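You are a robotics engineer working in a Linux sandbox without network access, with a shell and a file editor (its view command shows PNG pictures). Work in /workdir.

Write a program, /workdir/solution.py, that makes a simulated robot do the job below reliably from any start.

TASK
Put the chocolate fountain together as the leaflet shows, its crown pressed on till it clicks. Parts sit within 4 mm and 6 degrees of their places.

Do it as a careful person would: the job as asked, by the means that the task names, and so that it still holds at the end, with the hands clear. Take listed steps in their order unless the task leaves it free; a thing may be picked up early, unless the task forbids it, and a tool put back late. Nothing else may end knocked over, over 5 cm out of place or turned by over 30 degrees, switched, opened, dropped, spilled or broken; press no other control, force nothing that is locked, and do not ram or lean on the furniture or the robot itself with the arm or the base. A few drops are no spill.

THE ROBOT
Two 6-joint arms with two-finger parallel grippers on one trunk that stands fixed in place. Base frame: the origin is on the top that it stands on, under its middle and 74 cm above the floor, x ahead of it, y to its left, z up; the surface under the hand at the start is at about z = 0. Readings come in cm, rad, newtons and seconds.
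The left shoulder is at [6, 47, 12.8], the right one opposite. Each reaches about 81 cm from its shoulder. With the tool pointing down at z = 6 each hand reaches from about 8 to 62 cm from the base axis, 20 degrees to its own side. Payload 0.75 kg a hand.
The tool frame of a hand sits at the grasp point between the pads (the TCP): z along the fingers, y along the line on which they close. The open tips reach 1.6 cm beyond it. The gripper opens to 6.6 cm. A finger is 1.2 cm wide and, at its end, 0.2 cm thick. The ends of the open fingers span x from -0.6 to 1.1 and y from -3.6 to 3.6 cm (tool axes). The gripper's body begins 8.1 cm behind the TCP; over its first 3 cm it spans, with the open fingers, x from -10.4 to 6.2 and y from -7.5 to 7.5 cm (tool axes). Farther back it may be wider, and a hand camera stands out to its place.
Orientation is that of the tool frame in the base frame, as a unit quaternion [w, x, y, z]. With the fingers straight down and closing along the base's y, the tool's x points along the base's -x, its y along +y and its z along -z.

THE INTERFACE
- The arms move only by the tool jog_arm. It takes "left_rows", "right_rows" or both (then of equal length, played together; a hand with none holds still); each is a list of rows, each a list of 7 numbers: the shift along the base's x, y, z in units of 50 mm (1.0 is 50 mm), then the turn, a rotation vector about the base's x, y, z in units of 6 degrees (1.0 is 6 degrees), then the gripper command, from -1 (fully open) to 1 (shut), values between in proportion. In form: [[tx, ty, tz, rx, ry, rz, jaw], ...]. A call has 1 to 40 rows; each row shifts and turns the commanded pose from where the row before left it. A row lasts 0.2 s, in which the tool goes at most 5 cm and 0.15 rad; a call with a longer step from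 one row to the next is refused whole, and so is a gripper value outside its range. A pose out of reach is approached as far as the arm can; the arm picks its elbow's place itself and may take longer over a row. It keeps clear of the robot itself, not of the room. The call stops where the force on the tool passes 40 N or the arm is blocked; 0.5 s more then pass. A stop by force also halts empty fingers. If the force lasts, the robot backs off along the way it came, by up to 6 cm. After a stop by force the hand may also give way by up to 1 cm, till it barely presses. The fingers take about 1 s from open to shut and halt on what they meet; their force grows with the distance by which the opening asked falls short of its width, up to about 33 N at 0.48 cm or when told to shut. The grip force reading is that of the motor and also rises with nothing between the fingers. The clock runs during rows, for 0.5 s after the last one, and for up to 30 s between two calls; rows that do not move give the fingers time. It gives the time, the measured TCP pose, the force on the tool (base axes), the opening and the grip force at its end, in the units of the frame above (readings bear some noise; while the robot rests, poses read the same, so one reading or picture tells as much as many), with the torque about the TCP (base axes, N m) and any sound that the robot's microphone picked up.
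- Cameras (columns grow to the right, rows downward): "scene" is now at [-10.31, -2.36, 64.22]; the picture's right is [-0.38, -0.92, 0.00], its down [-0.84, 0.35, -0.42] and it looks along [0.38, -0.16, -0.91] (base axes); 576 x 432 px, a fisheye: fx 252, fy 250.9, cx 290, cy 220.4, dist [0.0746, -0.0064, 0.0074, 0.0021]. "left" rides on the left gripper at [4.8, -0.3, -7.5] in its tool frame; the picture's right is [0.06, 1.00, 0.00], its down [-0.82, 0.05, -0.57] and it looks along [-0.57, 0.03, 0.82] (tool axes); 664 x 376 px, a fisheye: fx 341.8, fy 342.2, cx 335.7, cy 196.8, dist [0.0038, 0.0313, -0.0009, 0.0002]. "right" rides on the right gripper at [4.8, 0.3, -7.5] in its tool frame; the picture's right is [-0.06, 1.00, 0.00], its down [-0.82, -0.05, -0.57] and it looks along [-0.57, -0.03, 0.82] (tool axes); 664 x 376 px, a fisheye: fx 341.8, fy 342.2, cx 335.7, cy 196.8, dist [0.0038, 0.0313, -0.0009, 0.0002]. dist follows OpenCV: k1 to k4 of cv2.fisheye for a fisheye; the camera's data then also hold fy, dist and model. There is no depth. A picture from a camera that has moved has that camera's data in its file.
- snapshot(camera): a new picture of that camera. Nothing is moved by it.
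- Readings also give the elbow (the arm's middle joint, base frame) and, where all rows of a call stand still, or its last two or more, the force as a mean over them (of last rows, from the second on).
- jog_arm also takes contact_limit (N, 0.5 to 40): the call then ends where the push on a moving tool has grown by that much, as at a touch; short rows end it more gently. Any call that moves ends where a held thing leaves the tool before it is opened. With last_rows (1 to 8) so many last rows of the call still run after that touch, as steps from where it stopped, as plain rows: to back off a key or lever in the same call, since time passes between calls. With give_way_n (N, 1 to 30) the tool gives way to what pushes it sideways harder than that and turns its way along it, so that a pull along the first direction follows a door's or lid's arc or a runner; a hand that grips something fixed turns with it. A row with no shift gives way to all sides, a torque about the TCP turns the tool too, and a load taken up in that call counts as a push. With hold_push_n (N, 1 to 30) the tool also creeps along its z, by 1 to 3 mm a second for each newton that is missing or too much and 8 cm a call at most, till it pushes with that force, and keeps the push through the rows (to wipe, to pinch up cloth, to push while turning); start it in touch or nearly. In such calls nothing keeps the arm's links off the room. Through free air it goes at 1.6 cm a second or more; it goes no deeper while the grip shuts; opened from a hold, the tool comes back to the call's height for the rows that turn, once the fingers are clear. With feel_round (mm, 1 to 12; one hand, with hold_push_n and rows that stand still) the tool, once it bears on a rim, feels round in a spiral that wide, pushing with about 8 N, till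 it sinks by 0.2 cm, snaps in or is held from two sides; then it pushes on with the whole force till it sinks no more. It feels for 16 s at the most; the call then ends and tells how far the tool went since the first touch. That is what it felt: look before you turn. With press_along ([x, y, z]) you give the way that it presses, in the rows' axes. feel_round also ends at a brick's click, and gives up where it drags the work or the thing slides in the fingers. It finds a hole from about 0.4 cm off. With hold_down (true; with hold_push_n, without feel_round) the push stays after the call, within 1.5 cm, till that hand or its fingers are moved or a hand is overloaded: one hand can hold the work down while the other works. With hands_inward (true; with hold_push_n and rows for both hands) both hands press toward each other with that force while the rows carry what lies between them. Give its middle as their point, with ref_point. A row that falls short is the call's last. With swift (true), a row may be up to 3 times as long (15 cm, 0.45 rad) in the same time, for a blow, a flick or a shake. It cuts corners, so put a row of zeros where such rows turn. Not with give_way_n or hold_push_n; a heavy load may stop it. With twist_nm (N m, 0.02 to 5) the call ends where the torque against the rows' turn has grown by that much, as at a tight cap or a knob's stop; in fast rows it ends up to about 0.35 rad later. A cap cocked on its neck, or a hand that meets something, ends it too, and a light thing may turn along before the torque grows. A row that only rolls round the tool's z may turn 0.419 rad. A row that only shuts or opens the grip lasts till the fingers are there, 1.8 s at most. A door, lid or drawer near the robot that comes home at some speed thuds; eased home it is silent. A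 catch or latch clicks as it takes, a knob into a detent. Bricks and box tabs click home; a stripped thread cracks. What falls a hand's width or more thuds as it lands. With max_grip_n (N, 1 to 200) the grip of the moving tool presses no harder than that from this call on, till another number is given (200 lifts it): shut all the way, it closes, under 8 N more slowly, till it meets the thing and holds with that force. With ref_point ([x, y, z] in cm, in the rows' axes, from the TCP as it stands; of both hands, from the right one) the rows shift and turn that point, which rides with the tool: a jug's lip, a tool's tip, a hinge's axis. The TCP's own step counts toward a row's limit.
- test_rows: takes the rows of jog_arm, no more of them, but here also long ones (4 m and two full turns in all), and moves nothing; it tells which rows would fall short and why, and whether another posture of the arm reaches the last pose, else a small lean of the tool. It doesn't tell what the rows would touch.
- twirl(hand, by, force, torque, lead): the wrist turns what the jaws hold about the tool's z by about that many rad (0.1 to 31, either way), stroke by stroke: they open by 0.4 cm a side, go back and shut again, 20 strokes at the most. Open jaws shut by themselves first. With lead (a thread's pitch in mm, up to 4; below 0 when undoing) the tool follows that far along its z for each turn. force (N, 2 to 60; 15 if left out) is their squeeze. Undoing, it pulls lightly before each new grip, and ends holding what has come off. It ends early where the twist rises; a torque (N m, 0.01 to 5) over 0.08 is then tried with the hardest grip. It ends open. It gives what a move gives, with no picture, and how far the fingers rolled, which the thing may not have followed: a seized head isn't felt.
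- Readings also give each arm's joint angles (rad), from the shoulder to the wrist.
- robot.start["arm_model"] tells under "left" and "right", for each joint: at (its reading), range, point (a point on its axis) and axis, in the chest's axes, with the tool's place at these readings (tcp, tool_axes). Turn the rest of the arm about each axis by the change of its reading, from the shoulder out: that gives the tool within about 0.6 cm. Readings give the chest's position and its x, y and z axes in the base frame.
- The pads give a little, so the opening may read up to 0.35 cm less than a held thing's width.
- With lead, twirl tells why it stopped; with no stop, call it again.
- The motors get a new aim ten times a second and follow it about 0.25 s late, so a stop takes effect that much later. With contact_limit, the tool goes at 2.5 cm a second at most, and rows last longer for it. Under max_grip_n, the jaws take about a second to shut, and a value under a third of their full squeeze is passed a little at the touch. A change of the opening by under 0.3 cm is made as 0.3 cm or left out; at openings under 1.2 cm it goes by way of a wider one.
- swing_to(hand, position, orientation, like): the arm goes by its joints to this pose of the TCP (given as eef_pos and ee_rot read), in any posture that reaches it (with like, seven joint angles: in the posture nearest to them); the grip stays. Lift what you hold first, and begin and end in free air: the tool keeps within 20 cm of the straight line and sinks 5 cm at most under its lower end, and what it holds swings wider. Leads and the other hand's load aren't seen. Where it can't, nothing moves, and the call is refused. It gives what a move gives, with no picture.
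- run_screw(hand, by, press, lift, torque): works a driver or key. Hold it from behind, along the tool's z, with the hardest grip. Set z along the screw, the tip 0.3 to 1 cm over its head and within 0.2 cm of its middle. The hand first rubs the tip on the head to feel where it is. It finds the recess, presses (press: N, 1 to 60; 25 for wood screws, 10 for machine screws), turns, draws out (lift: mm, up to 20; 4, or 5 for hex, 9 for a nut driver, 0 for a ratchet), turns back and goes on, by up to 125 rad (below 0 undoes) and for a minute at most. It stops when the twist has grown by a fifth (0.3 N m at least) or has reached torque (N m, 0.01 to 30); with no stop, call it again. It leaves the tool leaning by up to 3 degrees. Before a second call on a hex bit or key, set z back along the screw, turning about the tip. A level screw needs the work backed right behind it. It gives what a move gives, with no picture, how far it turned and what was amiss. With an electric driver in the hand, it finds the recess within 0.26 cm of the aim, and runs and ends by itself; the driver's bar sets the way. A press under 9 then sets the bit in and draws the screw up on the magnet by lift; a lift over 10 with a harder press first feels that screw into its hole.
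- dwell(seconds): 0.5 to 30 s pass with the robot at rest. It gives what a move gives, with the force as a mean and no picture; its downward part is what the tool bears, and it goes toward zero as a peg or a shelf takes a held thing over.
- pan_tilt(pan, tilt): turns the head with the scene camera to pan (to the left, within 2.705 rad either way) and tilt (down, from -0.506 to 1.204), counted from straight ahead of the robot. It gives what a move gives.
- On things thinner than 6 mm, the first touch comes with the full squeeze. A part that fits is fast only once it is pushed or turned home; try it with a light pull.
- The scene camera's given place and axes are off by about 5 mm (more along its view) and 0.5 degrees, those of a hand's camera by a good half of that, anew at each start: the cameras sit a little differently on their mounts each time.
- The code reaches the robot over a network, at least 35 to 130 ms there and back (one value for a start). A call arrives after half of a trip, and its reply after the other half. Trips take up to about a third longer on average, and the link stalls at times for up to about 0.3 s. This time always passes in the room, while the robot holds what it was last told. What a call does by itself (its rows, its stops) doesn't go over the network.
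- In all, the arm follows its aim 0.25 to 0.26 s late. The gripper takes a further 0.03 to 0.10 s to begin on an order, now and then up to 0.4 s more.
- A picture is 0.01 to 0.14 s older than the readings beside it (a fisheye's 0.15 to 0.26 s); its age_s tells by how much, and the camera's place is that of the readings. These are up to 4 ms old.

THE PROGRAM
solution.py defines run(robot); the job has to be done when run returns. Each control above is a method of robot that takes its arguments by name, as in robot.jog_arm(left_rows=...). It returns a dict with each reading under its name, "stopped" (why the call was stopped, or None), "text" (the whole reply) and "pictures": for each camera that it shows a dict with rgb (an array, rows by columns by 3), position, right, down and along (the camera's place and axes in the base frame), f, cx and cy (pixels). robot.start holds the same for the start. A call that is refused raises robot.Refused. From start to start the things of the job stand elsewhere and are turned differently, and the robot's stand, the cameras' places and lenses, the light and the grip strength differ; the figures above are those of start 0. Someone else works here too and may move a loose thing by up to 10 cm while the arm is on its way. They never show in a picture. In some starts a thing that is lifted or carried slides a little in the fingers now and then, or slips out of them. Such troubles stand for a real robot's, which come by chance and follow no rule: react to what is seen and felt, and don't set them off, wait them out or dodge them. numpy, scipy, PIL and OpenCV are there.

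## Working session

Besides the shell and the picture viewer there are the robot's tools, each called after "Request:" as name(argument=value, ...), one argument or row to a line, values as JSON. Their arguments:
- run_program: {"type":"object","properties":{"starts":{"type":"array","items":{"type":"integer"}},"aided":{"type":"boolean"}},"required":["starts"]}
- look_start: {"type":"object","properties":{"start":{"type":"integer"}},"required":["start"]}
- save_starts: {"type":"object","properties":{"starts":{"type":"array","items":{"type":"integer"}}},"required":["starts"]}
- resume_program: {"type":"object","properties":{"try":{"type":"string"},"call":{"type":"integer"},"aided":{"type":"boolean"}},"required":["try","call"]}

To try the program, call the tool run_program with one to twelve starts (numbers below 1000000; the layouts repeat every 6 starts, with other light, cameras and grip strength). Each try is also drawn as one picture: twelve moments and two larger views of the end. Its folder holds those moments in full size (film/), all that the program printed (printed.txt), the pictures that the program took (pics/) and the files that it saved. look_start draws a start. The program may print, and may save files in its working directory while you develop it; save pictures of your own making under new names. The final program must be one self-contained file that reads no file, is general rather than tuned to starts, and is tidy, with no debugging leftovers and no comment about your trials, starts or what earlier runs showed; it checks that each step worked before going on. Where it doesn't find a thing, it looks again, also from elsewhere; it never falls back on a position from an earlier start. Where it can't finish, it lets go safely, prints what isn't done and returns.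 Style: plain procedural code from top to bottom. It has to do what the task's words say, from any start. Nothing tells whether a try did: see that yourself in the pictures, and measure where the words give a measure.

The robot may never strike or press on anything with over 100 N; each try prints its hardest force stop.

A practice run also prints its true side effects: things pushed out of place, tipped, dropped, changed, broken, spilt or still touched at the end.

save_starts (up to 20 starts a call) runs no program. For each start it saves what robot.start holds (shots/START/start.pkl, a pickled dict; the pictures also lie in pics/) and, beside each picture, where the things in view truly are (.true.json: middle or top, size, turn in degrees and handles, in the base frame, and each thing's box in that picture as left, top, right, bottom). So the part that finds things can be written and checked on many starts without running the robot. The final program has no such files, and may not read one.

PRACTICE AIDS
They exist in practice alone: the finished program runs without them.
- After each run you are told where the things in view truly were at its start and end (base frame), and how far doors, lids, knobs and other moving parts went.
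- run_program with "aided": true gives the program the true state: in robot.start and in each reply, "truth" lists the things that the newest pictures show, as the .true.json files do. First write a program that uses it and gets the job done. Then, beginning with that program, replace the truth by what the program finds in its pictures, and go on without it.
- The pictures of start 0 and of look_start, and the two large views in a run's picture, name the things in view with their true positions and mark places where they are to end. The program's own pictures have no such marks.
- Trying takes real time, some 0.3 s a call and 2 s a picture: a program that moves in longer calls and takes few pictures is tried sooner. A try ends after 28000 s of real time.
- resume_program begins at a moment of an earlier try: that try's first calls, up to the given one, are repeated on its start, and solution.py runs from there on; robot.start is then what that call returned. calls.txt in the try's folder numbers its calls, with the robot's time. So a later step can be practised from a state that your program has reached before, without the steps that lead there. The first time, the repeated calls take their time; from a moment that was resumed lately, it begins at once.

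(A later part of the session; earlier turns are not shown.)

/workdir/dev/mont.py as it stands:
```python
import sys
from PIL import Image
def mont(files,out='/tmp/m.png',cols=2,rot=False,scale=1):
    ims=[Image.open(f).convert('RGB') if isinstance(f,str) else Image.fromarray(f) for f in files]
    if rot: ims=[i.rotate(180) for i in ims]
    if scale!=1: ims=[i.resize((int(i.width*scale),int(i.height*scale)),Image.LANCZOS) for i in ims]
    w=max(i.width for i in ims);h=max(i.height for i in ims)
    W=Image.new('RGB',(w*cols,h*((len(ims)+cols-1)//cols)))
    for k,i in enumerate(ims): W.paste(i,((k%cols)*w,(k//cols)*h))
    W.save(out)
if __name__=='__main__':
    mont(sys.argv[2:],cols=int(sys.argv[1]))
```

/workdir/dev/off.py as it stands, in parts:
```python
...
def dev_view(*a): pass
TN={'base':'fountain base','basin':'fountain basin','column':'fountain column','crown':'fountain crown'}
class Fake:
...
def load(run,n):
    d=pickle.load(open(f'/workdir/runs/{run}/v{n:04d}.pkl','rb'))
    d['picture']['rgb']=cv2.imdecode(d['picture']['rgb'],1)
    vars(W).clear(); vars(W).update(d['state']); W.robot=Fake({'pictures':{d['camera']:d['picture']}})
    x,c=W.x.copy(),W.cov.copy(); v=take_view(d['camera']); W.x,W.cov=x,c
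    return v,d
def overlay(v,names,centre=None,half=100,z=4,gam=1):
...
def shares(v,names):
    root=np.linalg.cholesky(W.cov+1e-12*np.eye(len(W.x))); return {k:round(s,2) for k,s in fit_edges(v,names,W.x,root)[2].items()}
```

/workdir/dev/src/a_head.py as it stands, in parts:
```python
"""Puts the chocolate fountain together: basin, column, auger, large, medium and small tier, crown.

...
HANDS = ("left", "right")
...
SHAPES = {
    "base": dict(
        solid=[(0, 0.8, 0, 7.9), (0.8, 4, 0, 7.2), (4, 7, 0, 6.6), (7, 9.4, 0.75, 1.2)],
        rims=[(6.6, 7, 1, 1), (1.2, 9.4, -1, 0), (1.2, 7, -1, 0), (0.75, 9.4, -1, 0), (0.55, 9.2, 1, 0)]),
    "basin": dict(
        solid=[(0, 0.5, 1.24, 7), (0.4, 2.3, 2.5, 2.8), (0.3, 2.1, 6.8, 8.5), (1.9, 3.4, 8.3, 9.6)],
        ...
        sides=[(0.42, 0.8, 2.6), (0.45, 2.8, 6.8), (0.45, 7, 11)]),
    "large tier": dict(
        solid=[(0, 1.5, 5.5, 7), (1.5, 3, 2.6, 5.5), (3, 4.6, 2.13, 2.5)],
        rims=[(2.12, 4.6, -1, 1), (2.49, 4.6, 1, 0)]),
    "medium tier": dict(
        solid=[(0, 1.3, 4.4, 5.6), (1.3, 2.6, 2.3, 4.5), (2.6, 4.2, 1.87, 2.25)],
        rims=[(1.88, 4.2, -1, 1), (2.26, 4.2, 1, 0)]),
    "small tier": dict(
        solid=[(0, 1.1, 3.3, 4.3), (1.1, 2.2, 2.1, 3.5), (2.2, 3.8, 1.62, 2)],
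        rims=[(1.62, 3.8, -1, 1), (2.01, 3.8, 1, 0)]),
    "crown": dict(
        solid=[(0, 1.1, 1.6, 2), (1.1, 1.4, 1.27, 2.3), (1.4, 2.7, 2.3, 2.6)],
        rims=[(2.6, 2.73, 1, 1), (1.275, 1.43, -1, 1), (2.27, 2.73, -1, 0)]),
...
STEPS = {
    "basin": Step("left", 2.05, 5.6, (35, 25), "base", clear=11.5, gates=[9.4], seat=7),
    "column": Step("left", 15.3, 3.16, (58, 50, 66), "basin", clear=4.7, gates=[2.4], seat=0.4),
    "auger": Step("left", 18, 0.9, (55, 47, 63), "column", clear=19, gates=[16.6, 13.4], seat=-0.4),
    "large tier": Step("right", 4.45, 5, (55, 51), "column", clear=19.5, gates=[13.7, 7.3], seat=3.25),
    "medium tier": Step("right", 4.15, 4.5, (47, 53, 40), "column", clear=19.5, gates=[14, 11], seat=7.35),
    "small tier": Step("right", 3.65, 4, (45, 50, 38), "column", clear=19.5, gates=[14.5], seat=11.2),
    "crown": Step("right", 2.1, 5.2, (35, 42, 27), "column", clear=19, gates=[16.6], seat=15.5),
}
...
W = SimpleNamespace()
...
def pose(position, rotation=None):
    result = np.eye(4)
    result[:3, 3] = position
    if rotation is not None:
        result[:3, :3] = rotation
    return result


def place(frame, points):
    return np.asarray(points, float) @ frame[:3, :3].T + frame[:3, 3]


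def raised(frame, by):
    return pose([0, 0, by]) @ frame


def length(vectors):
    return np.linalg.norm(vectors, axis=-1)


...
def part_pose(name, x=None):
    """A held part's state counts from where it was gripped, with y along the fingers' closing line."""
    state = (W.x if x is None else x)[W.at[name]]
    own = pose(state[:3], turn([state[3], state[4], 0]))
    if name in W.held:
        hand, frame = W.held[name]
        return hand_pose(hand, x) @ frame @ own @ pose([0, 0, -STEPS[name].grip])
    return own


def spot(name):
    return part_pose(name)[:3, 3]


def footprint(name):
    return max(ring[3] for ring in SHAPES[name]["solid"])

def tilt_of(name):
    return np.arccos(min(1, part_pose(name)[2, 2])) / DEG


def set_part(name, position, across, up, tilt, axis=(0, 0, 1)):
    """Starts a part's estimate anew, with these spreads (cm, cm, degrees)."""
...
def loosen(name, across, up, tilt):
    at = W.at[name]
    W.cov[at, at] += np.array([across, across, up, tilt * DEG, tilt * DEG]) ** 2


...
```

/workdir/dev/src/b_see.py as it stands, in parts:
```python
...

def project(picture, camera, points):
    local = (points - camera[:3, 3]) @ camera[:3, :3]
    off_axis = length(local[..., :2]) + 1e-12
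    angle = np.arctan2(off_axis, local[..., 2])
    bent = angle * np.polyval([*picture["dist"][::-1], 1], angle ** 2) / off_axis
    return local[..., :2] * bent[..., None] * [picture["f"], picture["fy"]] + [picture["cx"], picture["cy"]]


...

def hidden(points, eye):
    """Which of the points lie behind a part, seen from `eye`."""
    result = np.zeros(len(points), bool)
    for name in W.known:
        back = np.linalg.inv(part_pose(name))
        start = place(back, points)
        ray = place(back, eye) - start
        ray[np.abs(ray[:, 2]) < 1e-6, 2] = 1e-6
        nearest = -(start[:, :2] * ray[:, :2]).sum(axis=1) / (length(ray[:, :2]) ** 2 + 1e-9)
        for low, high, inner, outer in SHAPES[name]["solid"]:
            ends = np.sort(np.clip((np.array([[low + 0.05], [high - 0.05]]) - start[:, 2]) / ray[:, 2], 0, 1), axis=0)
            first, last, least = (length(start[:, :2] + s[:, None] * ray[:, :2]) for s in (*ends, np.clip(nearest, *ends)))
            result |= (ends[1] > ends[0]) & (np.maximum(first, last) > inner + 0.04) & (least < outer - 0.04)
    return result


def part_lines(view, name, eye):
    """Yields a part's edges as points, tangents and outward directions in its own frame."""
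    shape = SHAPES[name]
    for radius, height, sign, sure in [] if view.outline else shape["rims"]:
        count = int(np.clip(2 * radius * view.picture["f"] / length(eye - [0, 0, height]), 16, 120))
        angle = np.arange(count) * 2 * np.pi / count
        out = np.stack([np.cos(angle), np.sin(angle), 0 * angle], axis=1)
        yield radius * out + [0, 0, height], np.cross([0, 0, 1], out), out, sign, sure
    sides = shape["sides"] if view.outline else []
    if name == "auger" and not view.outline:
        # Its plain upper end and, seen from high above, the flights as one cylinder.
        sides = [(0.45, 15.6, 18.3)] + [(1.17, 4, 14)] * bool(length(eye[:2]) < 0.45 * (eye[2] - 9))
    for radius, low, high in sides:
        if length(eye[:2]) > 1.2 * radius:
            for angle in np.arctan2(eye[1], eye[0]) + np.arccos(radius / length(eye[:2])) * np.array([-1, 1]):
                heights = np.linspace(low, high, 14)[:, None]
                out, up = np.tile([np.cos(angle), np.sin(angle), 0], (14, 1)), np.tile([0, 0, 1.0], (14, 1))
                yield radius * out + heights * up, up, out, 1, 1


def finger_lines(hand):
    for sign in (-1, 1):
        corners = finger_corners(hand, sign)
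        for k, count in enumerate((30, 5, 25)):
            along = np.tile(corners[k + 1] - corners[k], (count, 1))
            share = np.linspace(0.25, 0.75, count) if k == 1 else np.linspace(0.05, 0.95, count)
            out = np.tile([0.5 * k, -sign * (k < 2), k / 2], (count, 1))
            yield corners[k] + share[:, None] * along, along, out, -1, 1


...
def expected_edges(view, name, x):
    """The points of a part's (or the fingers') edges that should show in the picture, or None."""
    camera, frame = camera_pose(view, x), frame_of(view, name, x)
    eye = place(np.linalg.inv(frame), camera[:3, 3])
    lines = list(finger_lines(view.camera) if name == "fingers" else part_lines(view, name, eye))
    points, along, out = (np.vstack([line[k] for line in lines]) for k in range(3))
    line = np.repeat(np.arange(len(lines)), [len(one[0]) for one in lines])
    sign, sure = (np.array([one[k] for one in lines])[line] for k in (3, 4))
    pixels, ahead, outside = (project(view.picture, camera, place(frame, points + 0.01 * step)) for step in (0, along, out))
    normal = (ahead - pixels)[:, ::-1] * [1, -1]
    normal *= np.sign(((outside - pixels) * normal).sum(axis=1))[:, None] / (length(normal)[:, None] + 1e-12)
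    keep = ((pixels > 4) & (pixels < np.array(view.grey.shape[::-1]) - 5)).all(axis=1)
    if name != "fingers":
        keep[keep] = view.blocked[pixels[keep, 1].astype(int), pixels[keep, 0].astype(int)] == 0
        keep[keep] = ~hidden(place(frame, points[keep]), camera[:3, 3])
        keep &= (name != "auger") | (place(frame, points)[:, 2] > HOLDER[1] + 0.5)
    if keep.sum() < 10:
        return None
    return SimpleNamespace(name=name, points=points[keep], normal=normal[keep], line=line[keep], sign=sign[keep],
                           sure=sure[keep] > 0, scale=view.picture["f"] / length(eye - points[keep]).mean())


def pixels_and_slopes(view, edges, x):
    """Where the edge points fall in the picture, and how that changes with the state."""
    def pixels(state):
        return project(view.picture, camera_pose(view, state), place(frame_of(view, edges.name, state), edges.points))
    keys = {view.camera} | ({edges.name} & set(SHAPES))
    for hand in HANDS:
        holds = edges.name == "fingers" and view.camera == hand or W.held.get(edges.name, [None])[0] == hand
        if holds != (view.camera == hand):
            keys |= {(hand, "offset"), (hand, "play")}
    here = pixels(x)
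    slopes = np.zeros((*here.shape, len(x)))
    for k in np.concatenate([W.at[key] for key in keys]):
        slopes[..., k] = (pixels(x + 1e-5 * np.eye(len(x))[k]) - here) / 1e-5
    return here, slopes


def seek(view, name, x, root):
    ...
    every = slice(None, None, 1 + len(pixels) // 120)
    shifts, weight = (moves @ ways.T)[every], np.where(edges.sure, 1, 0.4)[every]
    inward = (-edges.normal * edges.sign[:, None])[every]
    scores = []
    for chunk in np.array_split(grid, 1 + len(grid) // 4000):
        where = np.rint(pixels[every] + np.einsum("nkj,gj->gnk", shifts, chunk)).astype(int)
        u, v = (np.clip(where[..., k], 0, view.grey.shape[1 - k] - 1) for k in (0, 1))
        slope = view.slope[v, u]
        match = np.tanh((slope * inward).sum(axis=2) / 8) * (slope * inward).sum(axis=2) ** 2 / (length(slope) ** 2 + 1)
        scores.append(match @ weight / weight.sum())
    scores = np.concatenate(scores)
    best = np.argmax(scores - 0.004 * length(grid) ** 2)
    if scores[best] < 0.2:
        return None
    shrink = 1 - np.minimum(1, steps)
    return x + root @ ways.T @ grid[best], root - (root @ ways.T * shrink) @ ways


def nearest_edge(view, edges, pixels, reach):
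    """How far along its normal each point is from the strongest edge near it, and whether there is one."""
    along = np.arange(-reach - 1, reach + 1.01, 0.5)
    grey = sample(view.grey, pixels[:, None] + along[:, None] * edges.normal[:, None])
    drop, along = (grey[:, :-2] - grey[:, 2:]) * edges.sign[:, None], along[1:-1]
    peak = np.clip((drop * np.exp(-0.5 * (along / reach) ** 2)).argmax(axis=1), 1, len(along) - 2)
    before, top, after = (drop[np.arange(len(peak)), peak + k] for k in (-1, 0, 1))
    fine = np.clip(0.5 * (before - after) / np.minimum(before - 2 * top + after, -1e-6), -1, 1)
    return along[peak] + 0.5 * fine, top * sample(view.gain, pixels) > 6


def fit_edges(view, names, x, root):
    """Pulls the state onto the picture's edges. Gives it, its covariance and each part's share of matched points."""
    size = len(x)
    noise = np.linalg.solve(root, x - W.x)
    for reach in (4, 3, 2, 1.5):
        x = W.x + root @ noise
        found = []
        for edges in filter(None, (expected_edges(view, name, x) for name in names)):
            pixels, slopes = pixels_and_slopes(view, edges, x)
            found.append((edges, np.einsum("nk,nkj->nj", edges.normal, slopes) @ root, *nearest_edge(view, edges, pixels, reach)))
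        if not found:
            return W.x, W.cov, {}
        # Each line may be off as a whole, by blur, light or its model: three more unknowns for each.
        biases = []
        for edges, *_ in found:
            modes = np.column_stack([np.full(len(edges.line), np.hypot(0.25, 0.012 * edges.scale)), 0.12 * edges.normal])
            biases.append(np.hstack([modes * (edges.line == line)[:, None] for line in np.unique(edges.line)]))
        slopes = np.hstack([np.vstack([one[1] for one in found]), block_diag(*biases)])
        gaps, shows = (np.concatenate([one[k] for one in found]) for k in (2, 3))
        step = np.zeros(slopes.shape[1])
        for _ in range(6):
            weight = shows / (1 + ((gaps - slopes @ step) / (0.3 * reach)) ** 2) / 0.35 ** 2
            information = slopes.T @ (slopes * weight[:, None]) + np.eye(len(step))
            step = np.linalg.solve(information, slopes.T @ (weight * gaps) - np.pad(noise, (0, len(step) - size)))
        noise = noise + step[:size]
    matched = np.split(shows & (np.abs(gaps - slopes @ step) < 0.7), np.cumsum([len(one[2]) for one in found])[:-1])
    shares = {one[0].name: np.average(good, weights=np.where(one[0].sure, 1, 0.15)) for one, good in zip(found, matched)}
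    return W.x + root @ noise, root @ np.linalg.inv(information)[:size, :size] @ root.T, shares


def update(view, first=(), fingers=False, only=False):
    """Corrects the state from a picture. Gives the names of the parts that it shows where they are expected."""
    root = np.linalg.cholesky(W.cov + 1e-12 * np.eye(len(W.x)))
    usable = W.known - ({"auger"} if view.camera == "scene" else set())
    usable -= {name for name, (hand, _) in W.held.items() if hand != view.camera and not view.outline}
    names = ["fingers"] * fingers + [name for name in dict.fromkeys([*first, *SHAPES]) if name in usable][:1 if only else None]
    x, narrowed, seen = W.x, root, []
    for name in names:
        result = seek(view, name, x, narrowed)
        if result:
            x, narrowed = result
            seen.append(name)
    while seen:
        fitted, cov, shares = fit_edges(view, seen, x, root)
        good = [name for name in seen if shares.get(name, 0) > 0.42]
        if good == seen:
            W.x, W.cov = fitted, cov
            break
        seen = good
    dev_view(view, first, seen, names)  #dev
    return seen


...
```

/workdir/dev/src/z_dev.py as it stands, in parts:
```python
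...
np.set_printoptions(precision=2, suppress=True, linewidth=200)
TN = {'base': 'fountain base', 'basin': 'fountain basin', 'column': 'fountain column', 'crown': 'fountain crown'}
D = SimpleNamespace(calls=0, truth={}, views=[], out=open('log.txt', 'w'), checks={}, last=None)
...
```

View /tmp/m1.png

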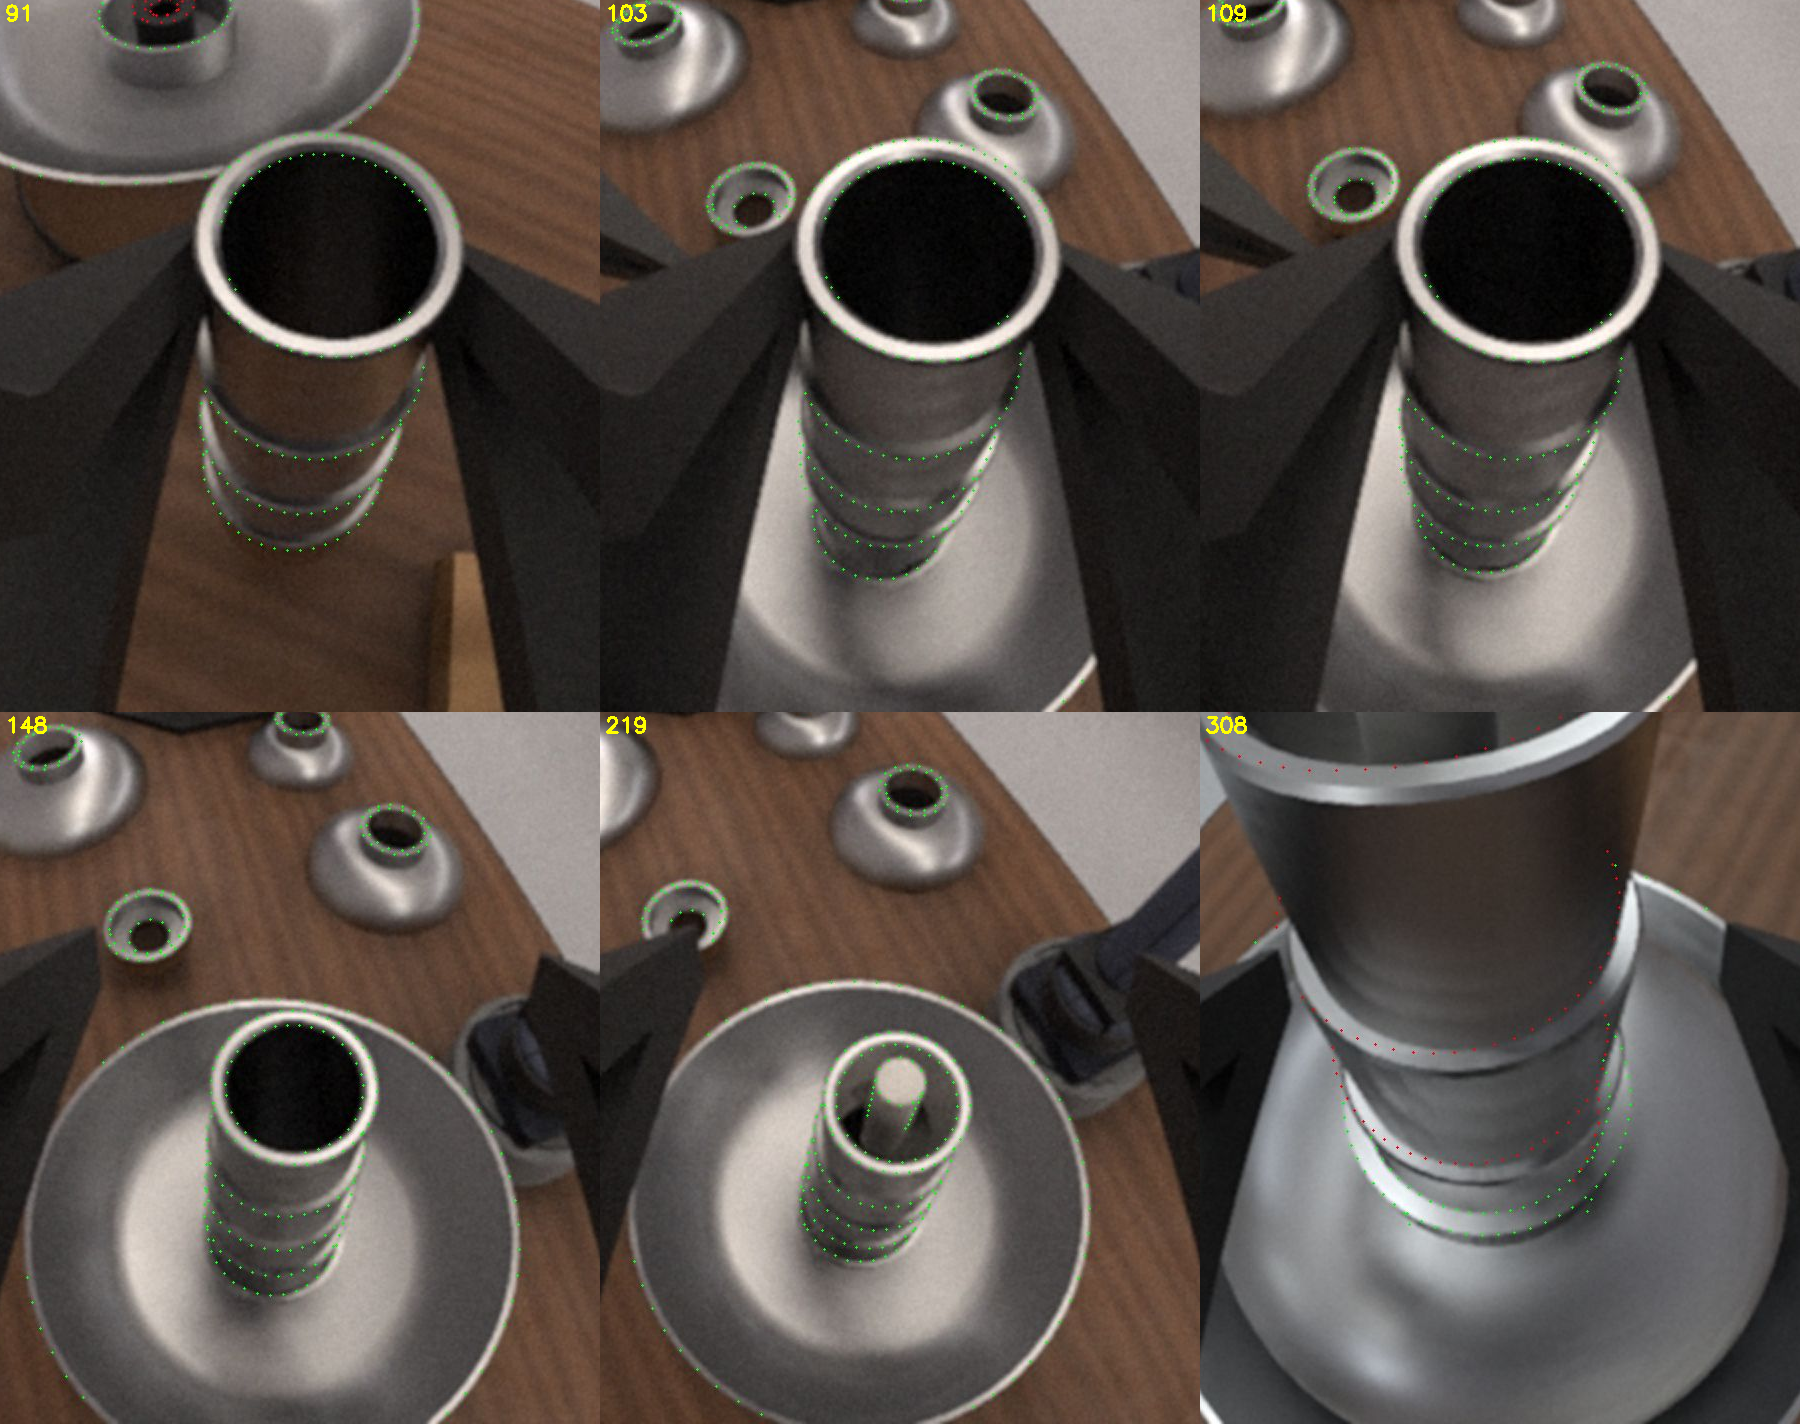

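View /tmp/m.png

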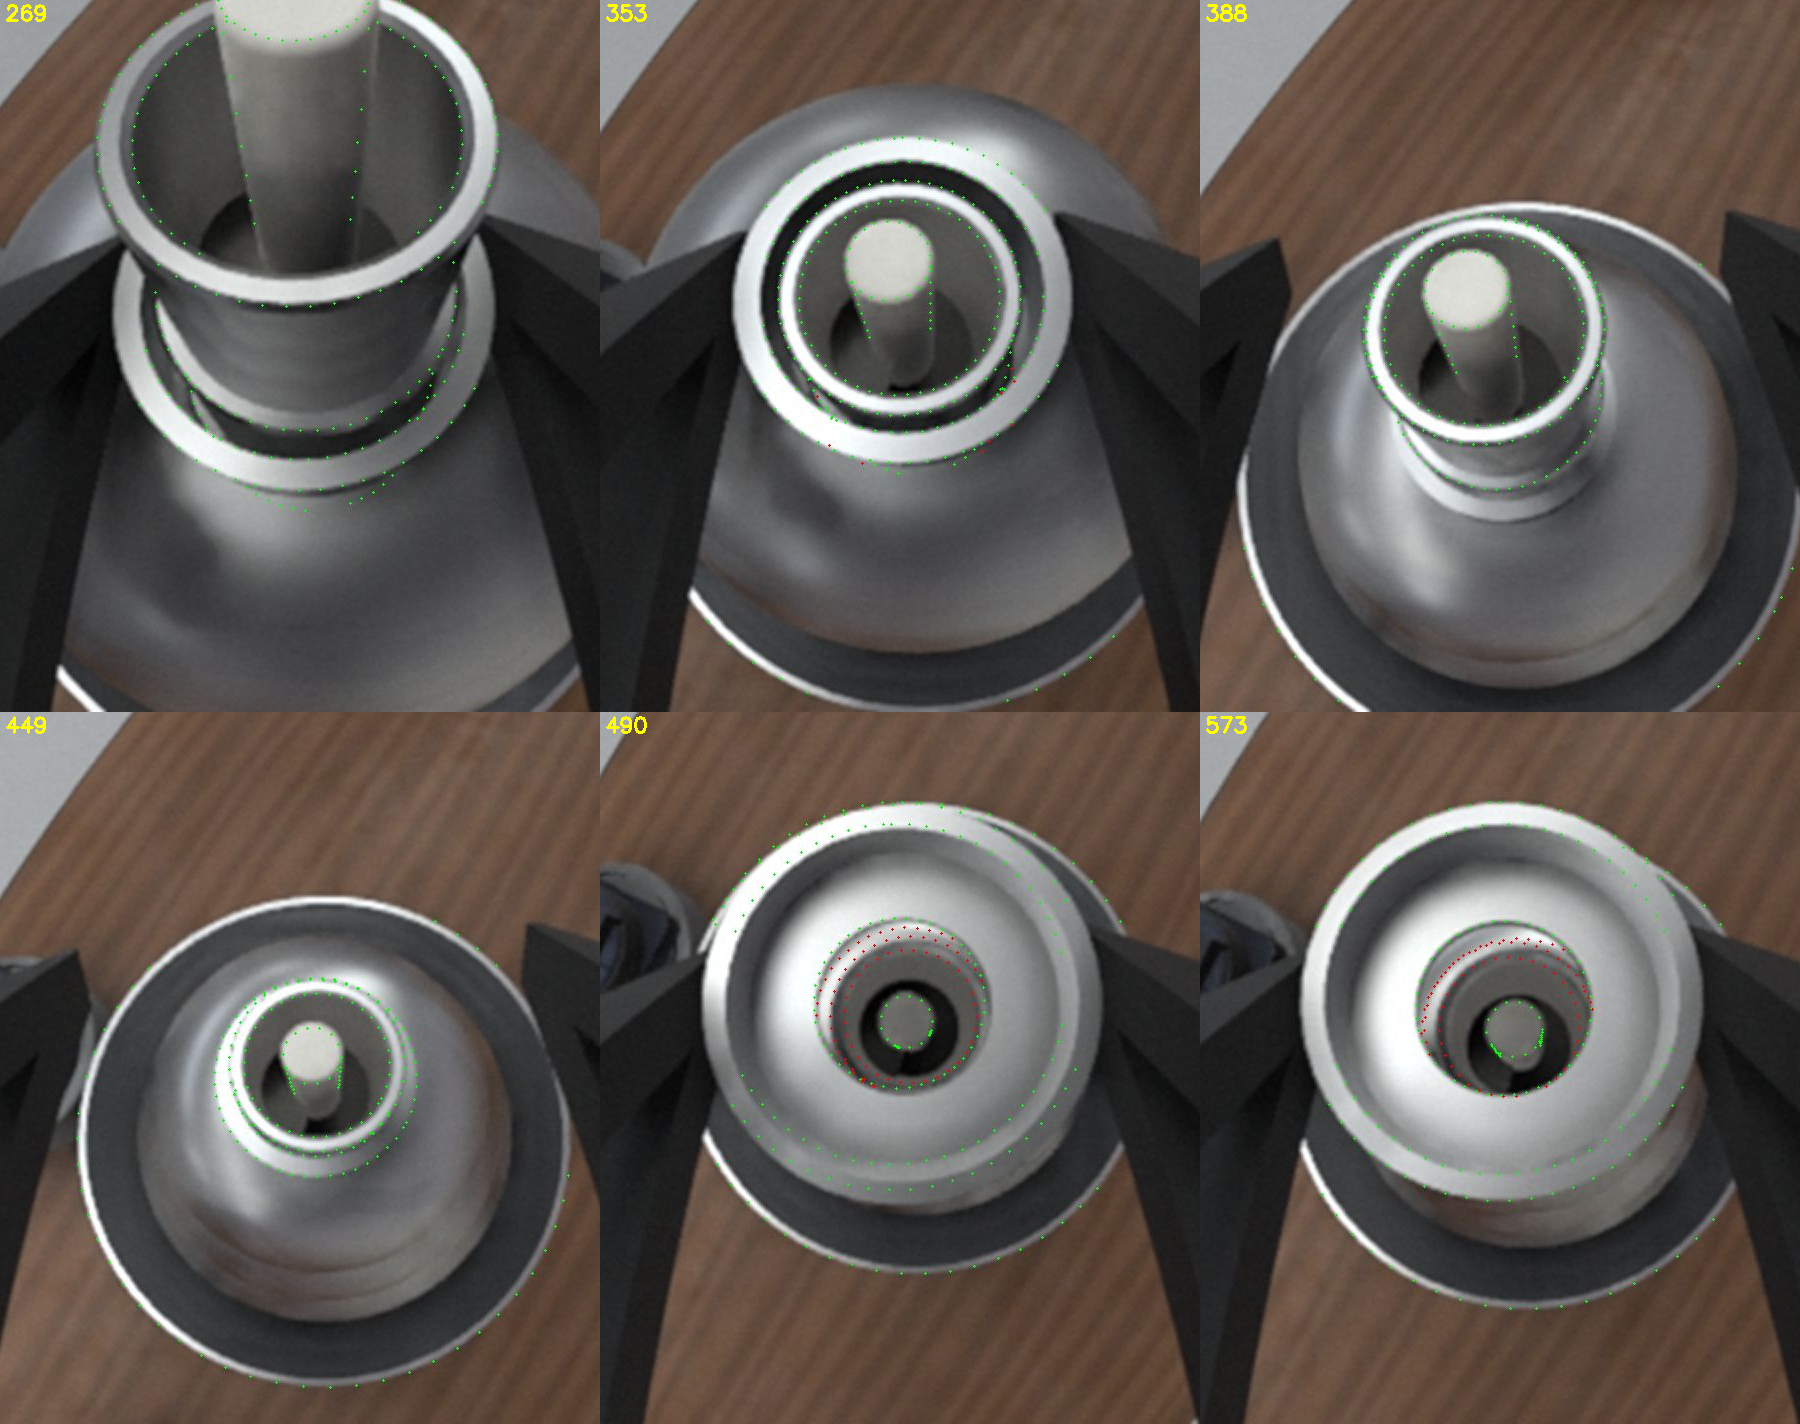

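```bash
cd /workdir/dev && cp -r src src_023 && python3 - <<'E'
import re
def sub(f,a,b,n=1):
    s=open(f).read(); assert s.count(a)>=1,(f,a); open(f,'w').write(s.replace(a,b))
A,B='src/a_head.py','src/b_see.py'
sub(A,'seat=3.25','seat=3.4'); sub(A,'seat=7.35','seat=7.6'); sub(A,'seat=11.2','seat=11.4')
sub(A,'gates=[13.7, 7.3]','gates=[13.7, 7]'); sub(A,'gates=[14, 11]','gates=[14, 10.8]'); sub(A,'gates=[16.6, 13.4]','gates=[16.6]')
sub(A,'[(0, 1.5, 5.5, 7), (1.5, 3, 2.6, 5.5), (3, 4.6, 2.13, 2.5)]','[(0, 1.6, 5.3, 7), (1.4, 3.1, 2.3, 5.5), (2.9, 4.6, 2.13, 2.5)]')
sub(A,'[(0, 1.3, 4.4, 5.6), (1.3, 2.6, 2.3, 4.5), (2.6, 4.2, 1.87, 2.25)]','[(0, 1.4, 4.3, 5.6), (1.2, 2.7, 2.05, 4.5), (2.5, 4.2, 1.87, 2.25)]')
sub(A,'[(0, 1.1, 3.3, 4.3), (1.1, 2.2, 2.1, 3.5), (2.2, 3.8, 1.62, 2)]','[(0, 1.2, 3.3, 4.3), (1, 2.3, 1.8, 3.5), (2.1, 3.8, 1.62, 2)]')
sub(A,'[(0, 1.1, 1.6, 2), (1.1, 1.4, 1.27, 2.3), (1.4, 2.7, 2.3, 2.6)]','[(0, 1.2, 1.6, 2), (1.05, 1.45, 1.27, 2.45), (1.3, 2.7, 2.3, 2.6)]')
sub(A,'''    """A held part's state counts from where it was gripped, with y along the fingers' closing line."""
''','''    """A held part's state counts from where it was gripped, with y along the fingers' closing line,
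    and a fitted part's state from its place on the base."""
''')
sub(A,'''pose([0, 0, -STEPS[name].grip])
    return own
''','''pose([0, 0, -STEPS[name].grip])
    if name in W.built[1:]:
        return part_pose("base", x) @ raised(own, home(name))
    return own


def home(name):
    """The height of a part's place."""
    return STEPS[name].seat + home(STEPS[name].onto) if name in STEPS else 0
''')
sub(B,'''    for name in W.known:
        back''','''    for name in names:
        back''')
sub(B,'''def hidden(points, eye):
    """Which of the points lie behind a part, seen from `eye`."""''','''def hidden(points, eye, names):
    """Which of the points lie behind one of these parts, seen from `eye`."""''')
sub(B,'~hidden(place(frame, points[keep]), camera[:3, 3])','~hidden(place(frame, points[keep]), camera[:3, 3], W.known - {view.outline and name})')
sub(B,'''    """Yields a part's edges as points, tangents and outward directions in its own frame."""''','''    """Yields a part's edges in its own frame: points, tangents, outward directions, the brighter side,
    whether the edge always shows, and by how much its radius may seem off."""''')
sub(B,'''np.cross([0, 0, 1], out), out, sign, sure
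''','''np.cross([0, 0, 1], out), out, sign, sure, 0.012 if sure else 0.04
''')
sub(B,'''            for angle in np.arctan2(eye[1], eye[0]) + np.arccos(radius / length(eye[:2])) * np.array([-1, 1]):
                heights = np.linspace(low, high, 14)[:, None]
                out, up = np.tile([np.cos(angle), np.sin(angle), 0], (14, 1)), np.tile([0, 0, 1.0], (14, 1))
                yield radius * out + heights * up, up, out, 1, 1
''','''            angle = np.arctan2(eye[1], eye[0]) + np.arccos(radius / length(eye[:2])) * np.repeat([-1, 1], 14)
            out, up = np.stack([np.cos(angle), np.sin(angle), 0 * angle], axis=1), np.tile([0, 0, 1.0], (28, 1))
            yield radius * out + np.tile(np.linspace(low, high, 14), 2)[:, None] * up, up, out, 1, 1, 0.06
''')
sub(B,'along, out, -1, 1\n','along, out, -1, 1, 0.012\n')
sub(B,'sign, sure = (np.array([one[k] for one in lines])[line] for k in (3, 4))','sign, sure, doubt = (np.array([one[k] for one in lines])[line] for k in (3, 4, 5))')
sub(B,'''    return SimpleNamespace(name=name, points=points[keep], normal=normal[keep], line=line[keep], sign=sign[keep],
                           sure=sure[keep] > 0, scale=view.picture["f"] / length(eye - points[keep]).mean())
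''','''    scale = view.picture["f"] / length(eye - points[keep]).mean()
    # From close by, the steel mirrors so much that an edge's darker side may be the brighter one.
    flipped = FLIP if scale > 18 and name not in ("fingers", "auger") and not view.outline else -1
    return SimpleNamespace(name=name, points=points[keep], normal=normal[keep], line=line[keep], sign=sign[keep],
                           sure=sure[keep] > 0, doubt=np.hypot(0.25, scale * doubt[keep]), flipped=flipped)
''')
sub(B,'np.column_stack([np.full(len(edges.line), np.hypot(0.25, 0.012 * edges.scale)), 0.12 * edges.normal])','np.column_stack([edges.doubt, 0.12 * edges.normal])')
sub(B,'''        match = np.tanh((slope * inward).sum(axis=2) / 8) * (slope * inward).sum(axis=2) ** 2 / (length(slope) ** 2 + 1)
        scores.append(match @ weight / weight.sum())''','''        match = np.tanh((slope * inward).sum(axis=2) / 8) * (slope * inward).sum(axis=2) ** 2 / (length(slope) ** 2 + 1)
        scores.append(np.maximum(match, -edges.flipped * match) @ weight / weight.sum())''')
sub(B,'''edges.sign[:, None], along[1:-1]
''','''edges.sign[:, None], along[1:-1]
    drop = np.maximum(drop, -edges.flipped * drop)
''')
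sub(B,'''    for hand in HANDS:
        holds = edges.name''','''    keys |= {"base"} if edges.name in W.built else set()
    for hand in HANDS:
        holds = edges.name''')
sub(B,'''    usable = W.known - ({"auger"} if view.camera == "scene" else set())
''','''    usable = W.known - ({"auger"} if view.camera == "scene" else set())
    usable -= {name for name in W.built if "tier" in name and name not in first}
''')
sub(B,'def project(','FLIP = 0.6\n\n\ndef project(')
E
cat > t10.py <<'E'
exec(open('off.py').read())
import sys
def conv():
    W.x[W.at['base'][3:]]*=0
    for n in W.built[1:]:
        set_part(n,[0,0,0],0.04,0.05,0.3 if n=='auger' else 0.1)
    loosen('base',0.15,0.05,0)
def rel(n,T):
    t=np.array(T[TN.get(n,n)]['centre']); b=np.array(T['fountain base']['centre'])
    h=max(r[1] for r in SHAPES[n]['solid'])/2
    return (place(part_pose(n),[0,0,h])-place(part_pose('base'),[0,0,4.7]))-(t-b)
for n,name in [(242,'large tier'),(250,'large tier'),(269,'large tier'),(281,'large tier'),(284,'large tier'),(330,'medium tier'),(338,'medium tier'),(353,'medium tier'),(363,'medium tier'),(366,'medium tier'),(417,'small tier'),(424,'small tier'),(484,'crown'),(490,'crown'),(493,'crown'),(513,'crown'),(517,'crown'),(530,'crown'),(549,'crown'),(570,'crown'),(573,'crown')]:
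    out=[]
    for FLIP in (-1,0,0.6):
        v,d=load('023_start1',n); conv()
        s=update(v,[name])
        try: out.append('%s %s t%.1f/%d %s'%(''.join(x[0] for x in s).ljust(5),rel(name,d['truth']),tilt_of(name),d['truth'][TN.get(name,name)]['tilt'],list(shares(v,s).values())))
        except KeyError: out.append('-')
    print(n,name[:5],' | '.join(out).replace('np.float64','').replace('(','').replace(')',''))
E
time python3 t10.py
```

```text
242 large lba   [ 0.12 -0.09  0.07] t0.9/1 [0.98, 1.0, 0.9] | lba   [ 0.12 -0.09  0.07] t0.9/1 [0.98, 1.0, 0.9] | lbca  [ 0.14 -0.05  0.01] t0.9/1 [0.98, 1.0, 0.61, 0.85]
250 large lca   [-0.01 -0.05  0.07] t0.9/1 [0.98, 0.74, 0.72] | lca   [-0.01 -0.05  0.07] t0.9/1 [0.98, 0.74, 0.72] | lca   [ 0.1  -0.02  0.08] t1.1/1 [0.98, 0.77, 0.72]
269 large lca   [ 0.18 -0.15  0.03] t1.2/2 [0.95, 0.88, 0.74] | lca   [ 0.18 -0.15  0.03] t1.2/2 [0.95, 0.88, 0.74] | lca   [ 0.19 -0.14  0.03] t1.2/2 [0.95, 0.91, 0.69]
281 large lca   [ 0.19 -0.11  0.15] t5.4/6 [0.95, 0.92, 0.67] | lca   [ 0.19 -0.11  0.15] t5.4/6 [0.95, 0.93, 0.67] | lca   [ 0.18 -0.1   0.15] t5.2/6 [0.95, 0.93, 0.67]
284 large lca   [ 0.13 -0.21  0.13] t0.1/1 [0.98, 0.89, 0.61] | lca   [ 0.08 -0.18  0.08] t0.1/1 [0.96, 0.92, 0.73] | lca   [ 0.08 -0.17  0.09] t0.2/1 [0.94, 0.92, 0.76]
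330 mediu ma    [-0.03  0.04  0.01] t0.4/0 [0.99, 0.88] | ma    [-0.03  0.04  0.01] t0.4/0 [0.99, 0.88] | mca   [ 0.02 -0.04  0.07] t0.3/0 [0.99, 0.67, 0.86]
338 mediu mbca  [ 0.02 -0.09 -0.04] t0.8/1 [0.92, 1.0, 0.79, 0.88] | mbca  [ 0.02 -0.09 -0.04] t0.8/1 [0.92, 1.0, 0.79, 0.88] | mbca  [ 0.04 -0.09 -0.06] t0.8/1 [0.92, 1.0, 0.82, 0.88]
353 mediu mbca  [ 0.06 -0.06 -0.06] t0.8/1 [1.0, 1.0, 0.99, 0.91] | mbca  [ 0.06 -0.06 -0.06] t0.8/1 [1.0, 1.0, 0.99, 0.91] | mbca  [ 0.05 -0.06 -0.08] t0.7/1 [1.0, 1.0, 0.99, 0.93]
363 mediu mbca  [ 0.01  0.01 -0.12] t4.8/5 [0.97, 1.0, 0.91, 0.94] | mbca  [ 0.01  0.01 -0.12] t4.8/5 [0.97, 1.0, 0.91, 0.94] | mbca  [ 0.02 -0.   -0.14] t4.8/5 [0.97, 1.0, 0.92, 0.93]
366 mediu mca   [-0.14  0.   -0.15] t0.2/0 [0.97, 0.99, 0.9] | mca   [-0.14  0.   -0.15] t0.2/0 [0.97, 0.99, 0.9] | mca   [-0.12  0.02 -0.15] t0.2/0 [0.97, 1.0, 0.88]
417 small sbca  [ 0.08 -0.06 -0.27] t1.2/1 [0.98, 1.0, 0.47, 0.8] | sbca  [ 0.08 -0.06 -0.27] t1.2/1 [0.98, 1.0, 0.47, 0.8] | sbca  [ 0.03 -0.05 -0.1 ] t0.8/1 [0.98, 1.0, 0.54, 0.8]
424 small sbca  [ 0.09 -0.06 -0.31] t0.1/1 [0.91, 1.0, 0.62, 0.83] | sbca  [ 0.08 -0.07 -0.33] t0.2/1 [0.91, 1.0, 0.63, 0.84] | sbca  [ 0.09 -0.07 -0.28] t0.1/1 [0.91, 1.0, 0.7, 0.83]
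484 crown c     [-0.09  0.07 -0.12] t1.1/1 [0.96] | c     [-0.09  0.07 -0.12] t1.1/1 [0.96] | c     [-0.09  0.07 -0.12] t1.8/1 [0.99]
490 crown cba   [ 0.03 -0.02 -0.02] t3.1/2 [0.8, 1.0, 0.94] | cba   [ 0.04 -0.02 -0.01] t3.2/2 [0.8, 1.0, 0.94] | cbca  [ 0.07 -0.05 -0.03] t2.6/2 [0.83, 1.0, 0.53, 0.96]
493 crown cbca  [ 0.01  0.01 -0.74] t0.6/5 [0.43, 0.91, 0.41, 0.85] | cbca  [ 0.01  0.01 -0.74] t0.6/5 [0.43, 0.91, 0.41, 0.85] | cbca  [-0.01  0.04 -0.39] t1.8/5 [0.5, 0.96, 0.35, 0.73]
513 crown cbca  [ 0.07  0.   -0.37] t0.5/1 [0.88, 0.96, 0.4, 0.94] | cbca  [ 0.06  0.01 -0.42] t0.5/1 [0.88, 0.82, 0.49, 0.92] | cbca  [ 0.04 -0.01 -0.31] t0.5/1 [0.88, 0.92, 0.67, 0.96]
517 crown cba   [ 0.01  0.02 -0.15] t0.3/1 [0.91, 0.98, 0.93] | cba   [ 0.01  0.02 -0.15] t0.3/1 [0.91, 0.98, 0.93] | cbca  [-0.01 -0.03 -0.21] t0.3/1 [0.91, 0.98, 0.41, 0.93]
530 crown cbca  [ 0.08  0.11 -0.3 ] t0.4/1 [0.92, 0.98, 0.53, 0.91] | cbca  [ 0.08  0.11 -0.3 ] t0.4/1 [0.92, 0.98, 0.53, 0.91] | cbca  [ 0.03  0.08 -0.22] t0.6/1 [0.92, 0.98, 0.72, 0.91]
549 crown cba   [ 0.11  0.03 -0.11] t0.5/0 [0.97, 0.93, 1.0] | cba   [ 0.1   0.03 -0.11] t0.5/0 [0.97, 0.93, 1.0] | cbca  [ 0.08 -0.02 -0.25] t0.4/0 [0.97, 0.93, 0.45, 0.98]
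570 crown cbca  [ 0.14 -0.01 -0.16] t0.5/1 [0.95, 0.98, 0.48, 0.87] | cbca  [ 0.14 -0.01 -0.16] t0.5/1 [0.95, 0.98, 0.48, 0.87] | cba   [ 0.12 -0.03 -0.05] t0.7/1 [0.96, 0.98, 0.89]
573 crown cba   [ 0.11  0.08 -0.06] t0.5/1 [0.97, 0.98, 0.96] | cba   [ 0.11  0.08 -0.06] t0.5/1 [0.97, 0.98, 0.95] | cbca  [ 0.1   0.04 -0.15] t0.6/1 [0.97, 0.98, 0.5, 0.93]
real	0m21.052s
user	0m38.519s
sys	0m0.207s
```

```bash
cd /workdir/dev && cat > t11.py <<'E'
src=open('t10.py').read(); exec(src[:src.index('for n,name')])
ims=[]
for n in (458,484,490,493,517,573):
    v,d=load('023_start1',n); conv(); s=update(v,['crown'])
    print(n,s,tilt_of('crown'),d['truth']['fountain crown']['tilt'],W.x[W.at['crown']]*[1,1,1,57,57])
    ims.append(overlay(v,['crown','column','auger'],place(part_pose('crown'),[0,0,2.2]),half=115,z=2.6))
cv2.imwrite('/tmp/m.png',np.vstack([np.hstack(ims[:3]),np.hstack(ims[3:])])[...,::-1])
E
python3 t11.py
```

```text
458 ['crown'] 0.30523201946150447 0 [ 16.8  -17.01  -0.02   0.17   0.25]
484 ['crown'] 1.7520282600004347 1 [ 0.06 -0.   -0.05 -0.06 -1.13]
490 ['crown', 'basin', 'column', 'auger'] 2.6411620690227773 2 [ 0.01 -0.01 -0.19  0.17 -3.36]
493 ['crown', 'basin', 'column', 'auger'] 1.8469783273980105 5 [ 0.18  0.06 -0.58 -2.8   4.05]
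517 ['crown', 'basin', 'column', 'auger'] 0.31118183619368117 1 [ 0.08 -0.   -0.29 -1.05  2.49]
573 ['crown', 'basin', 'column', 'auger'] 0.6216344792029017 1 [ 0.09 -0.   -0.28 -0.42  3.06]
```

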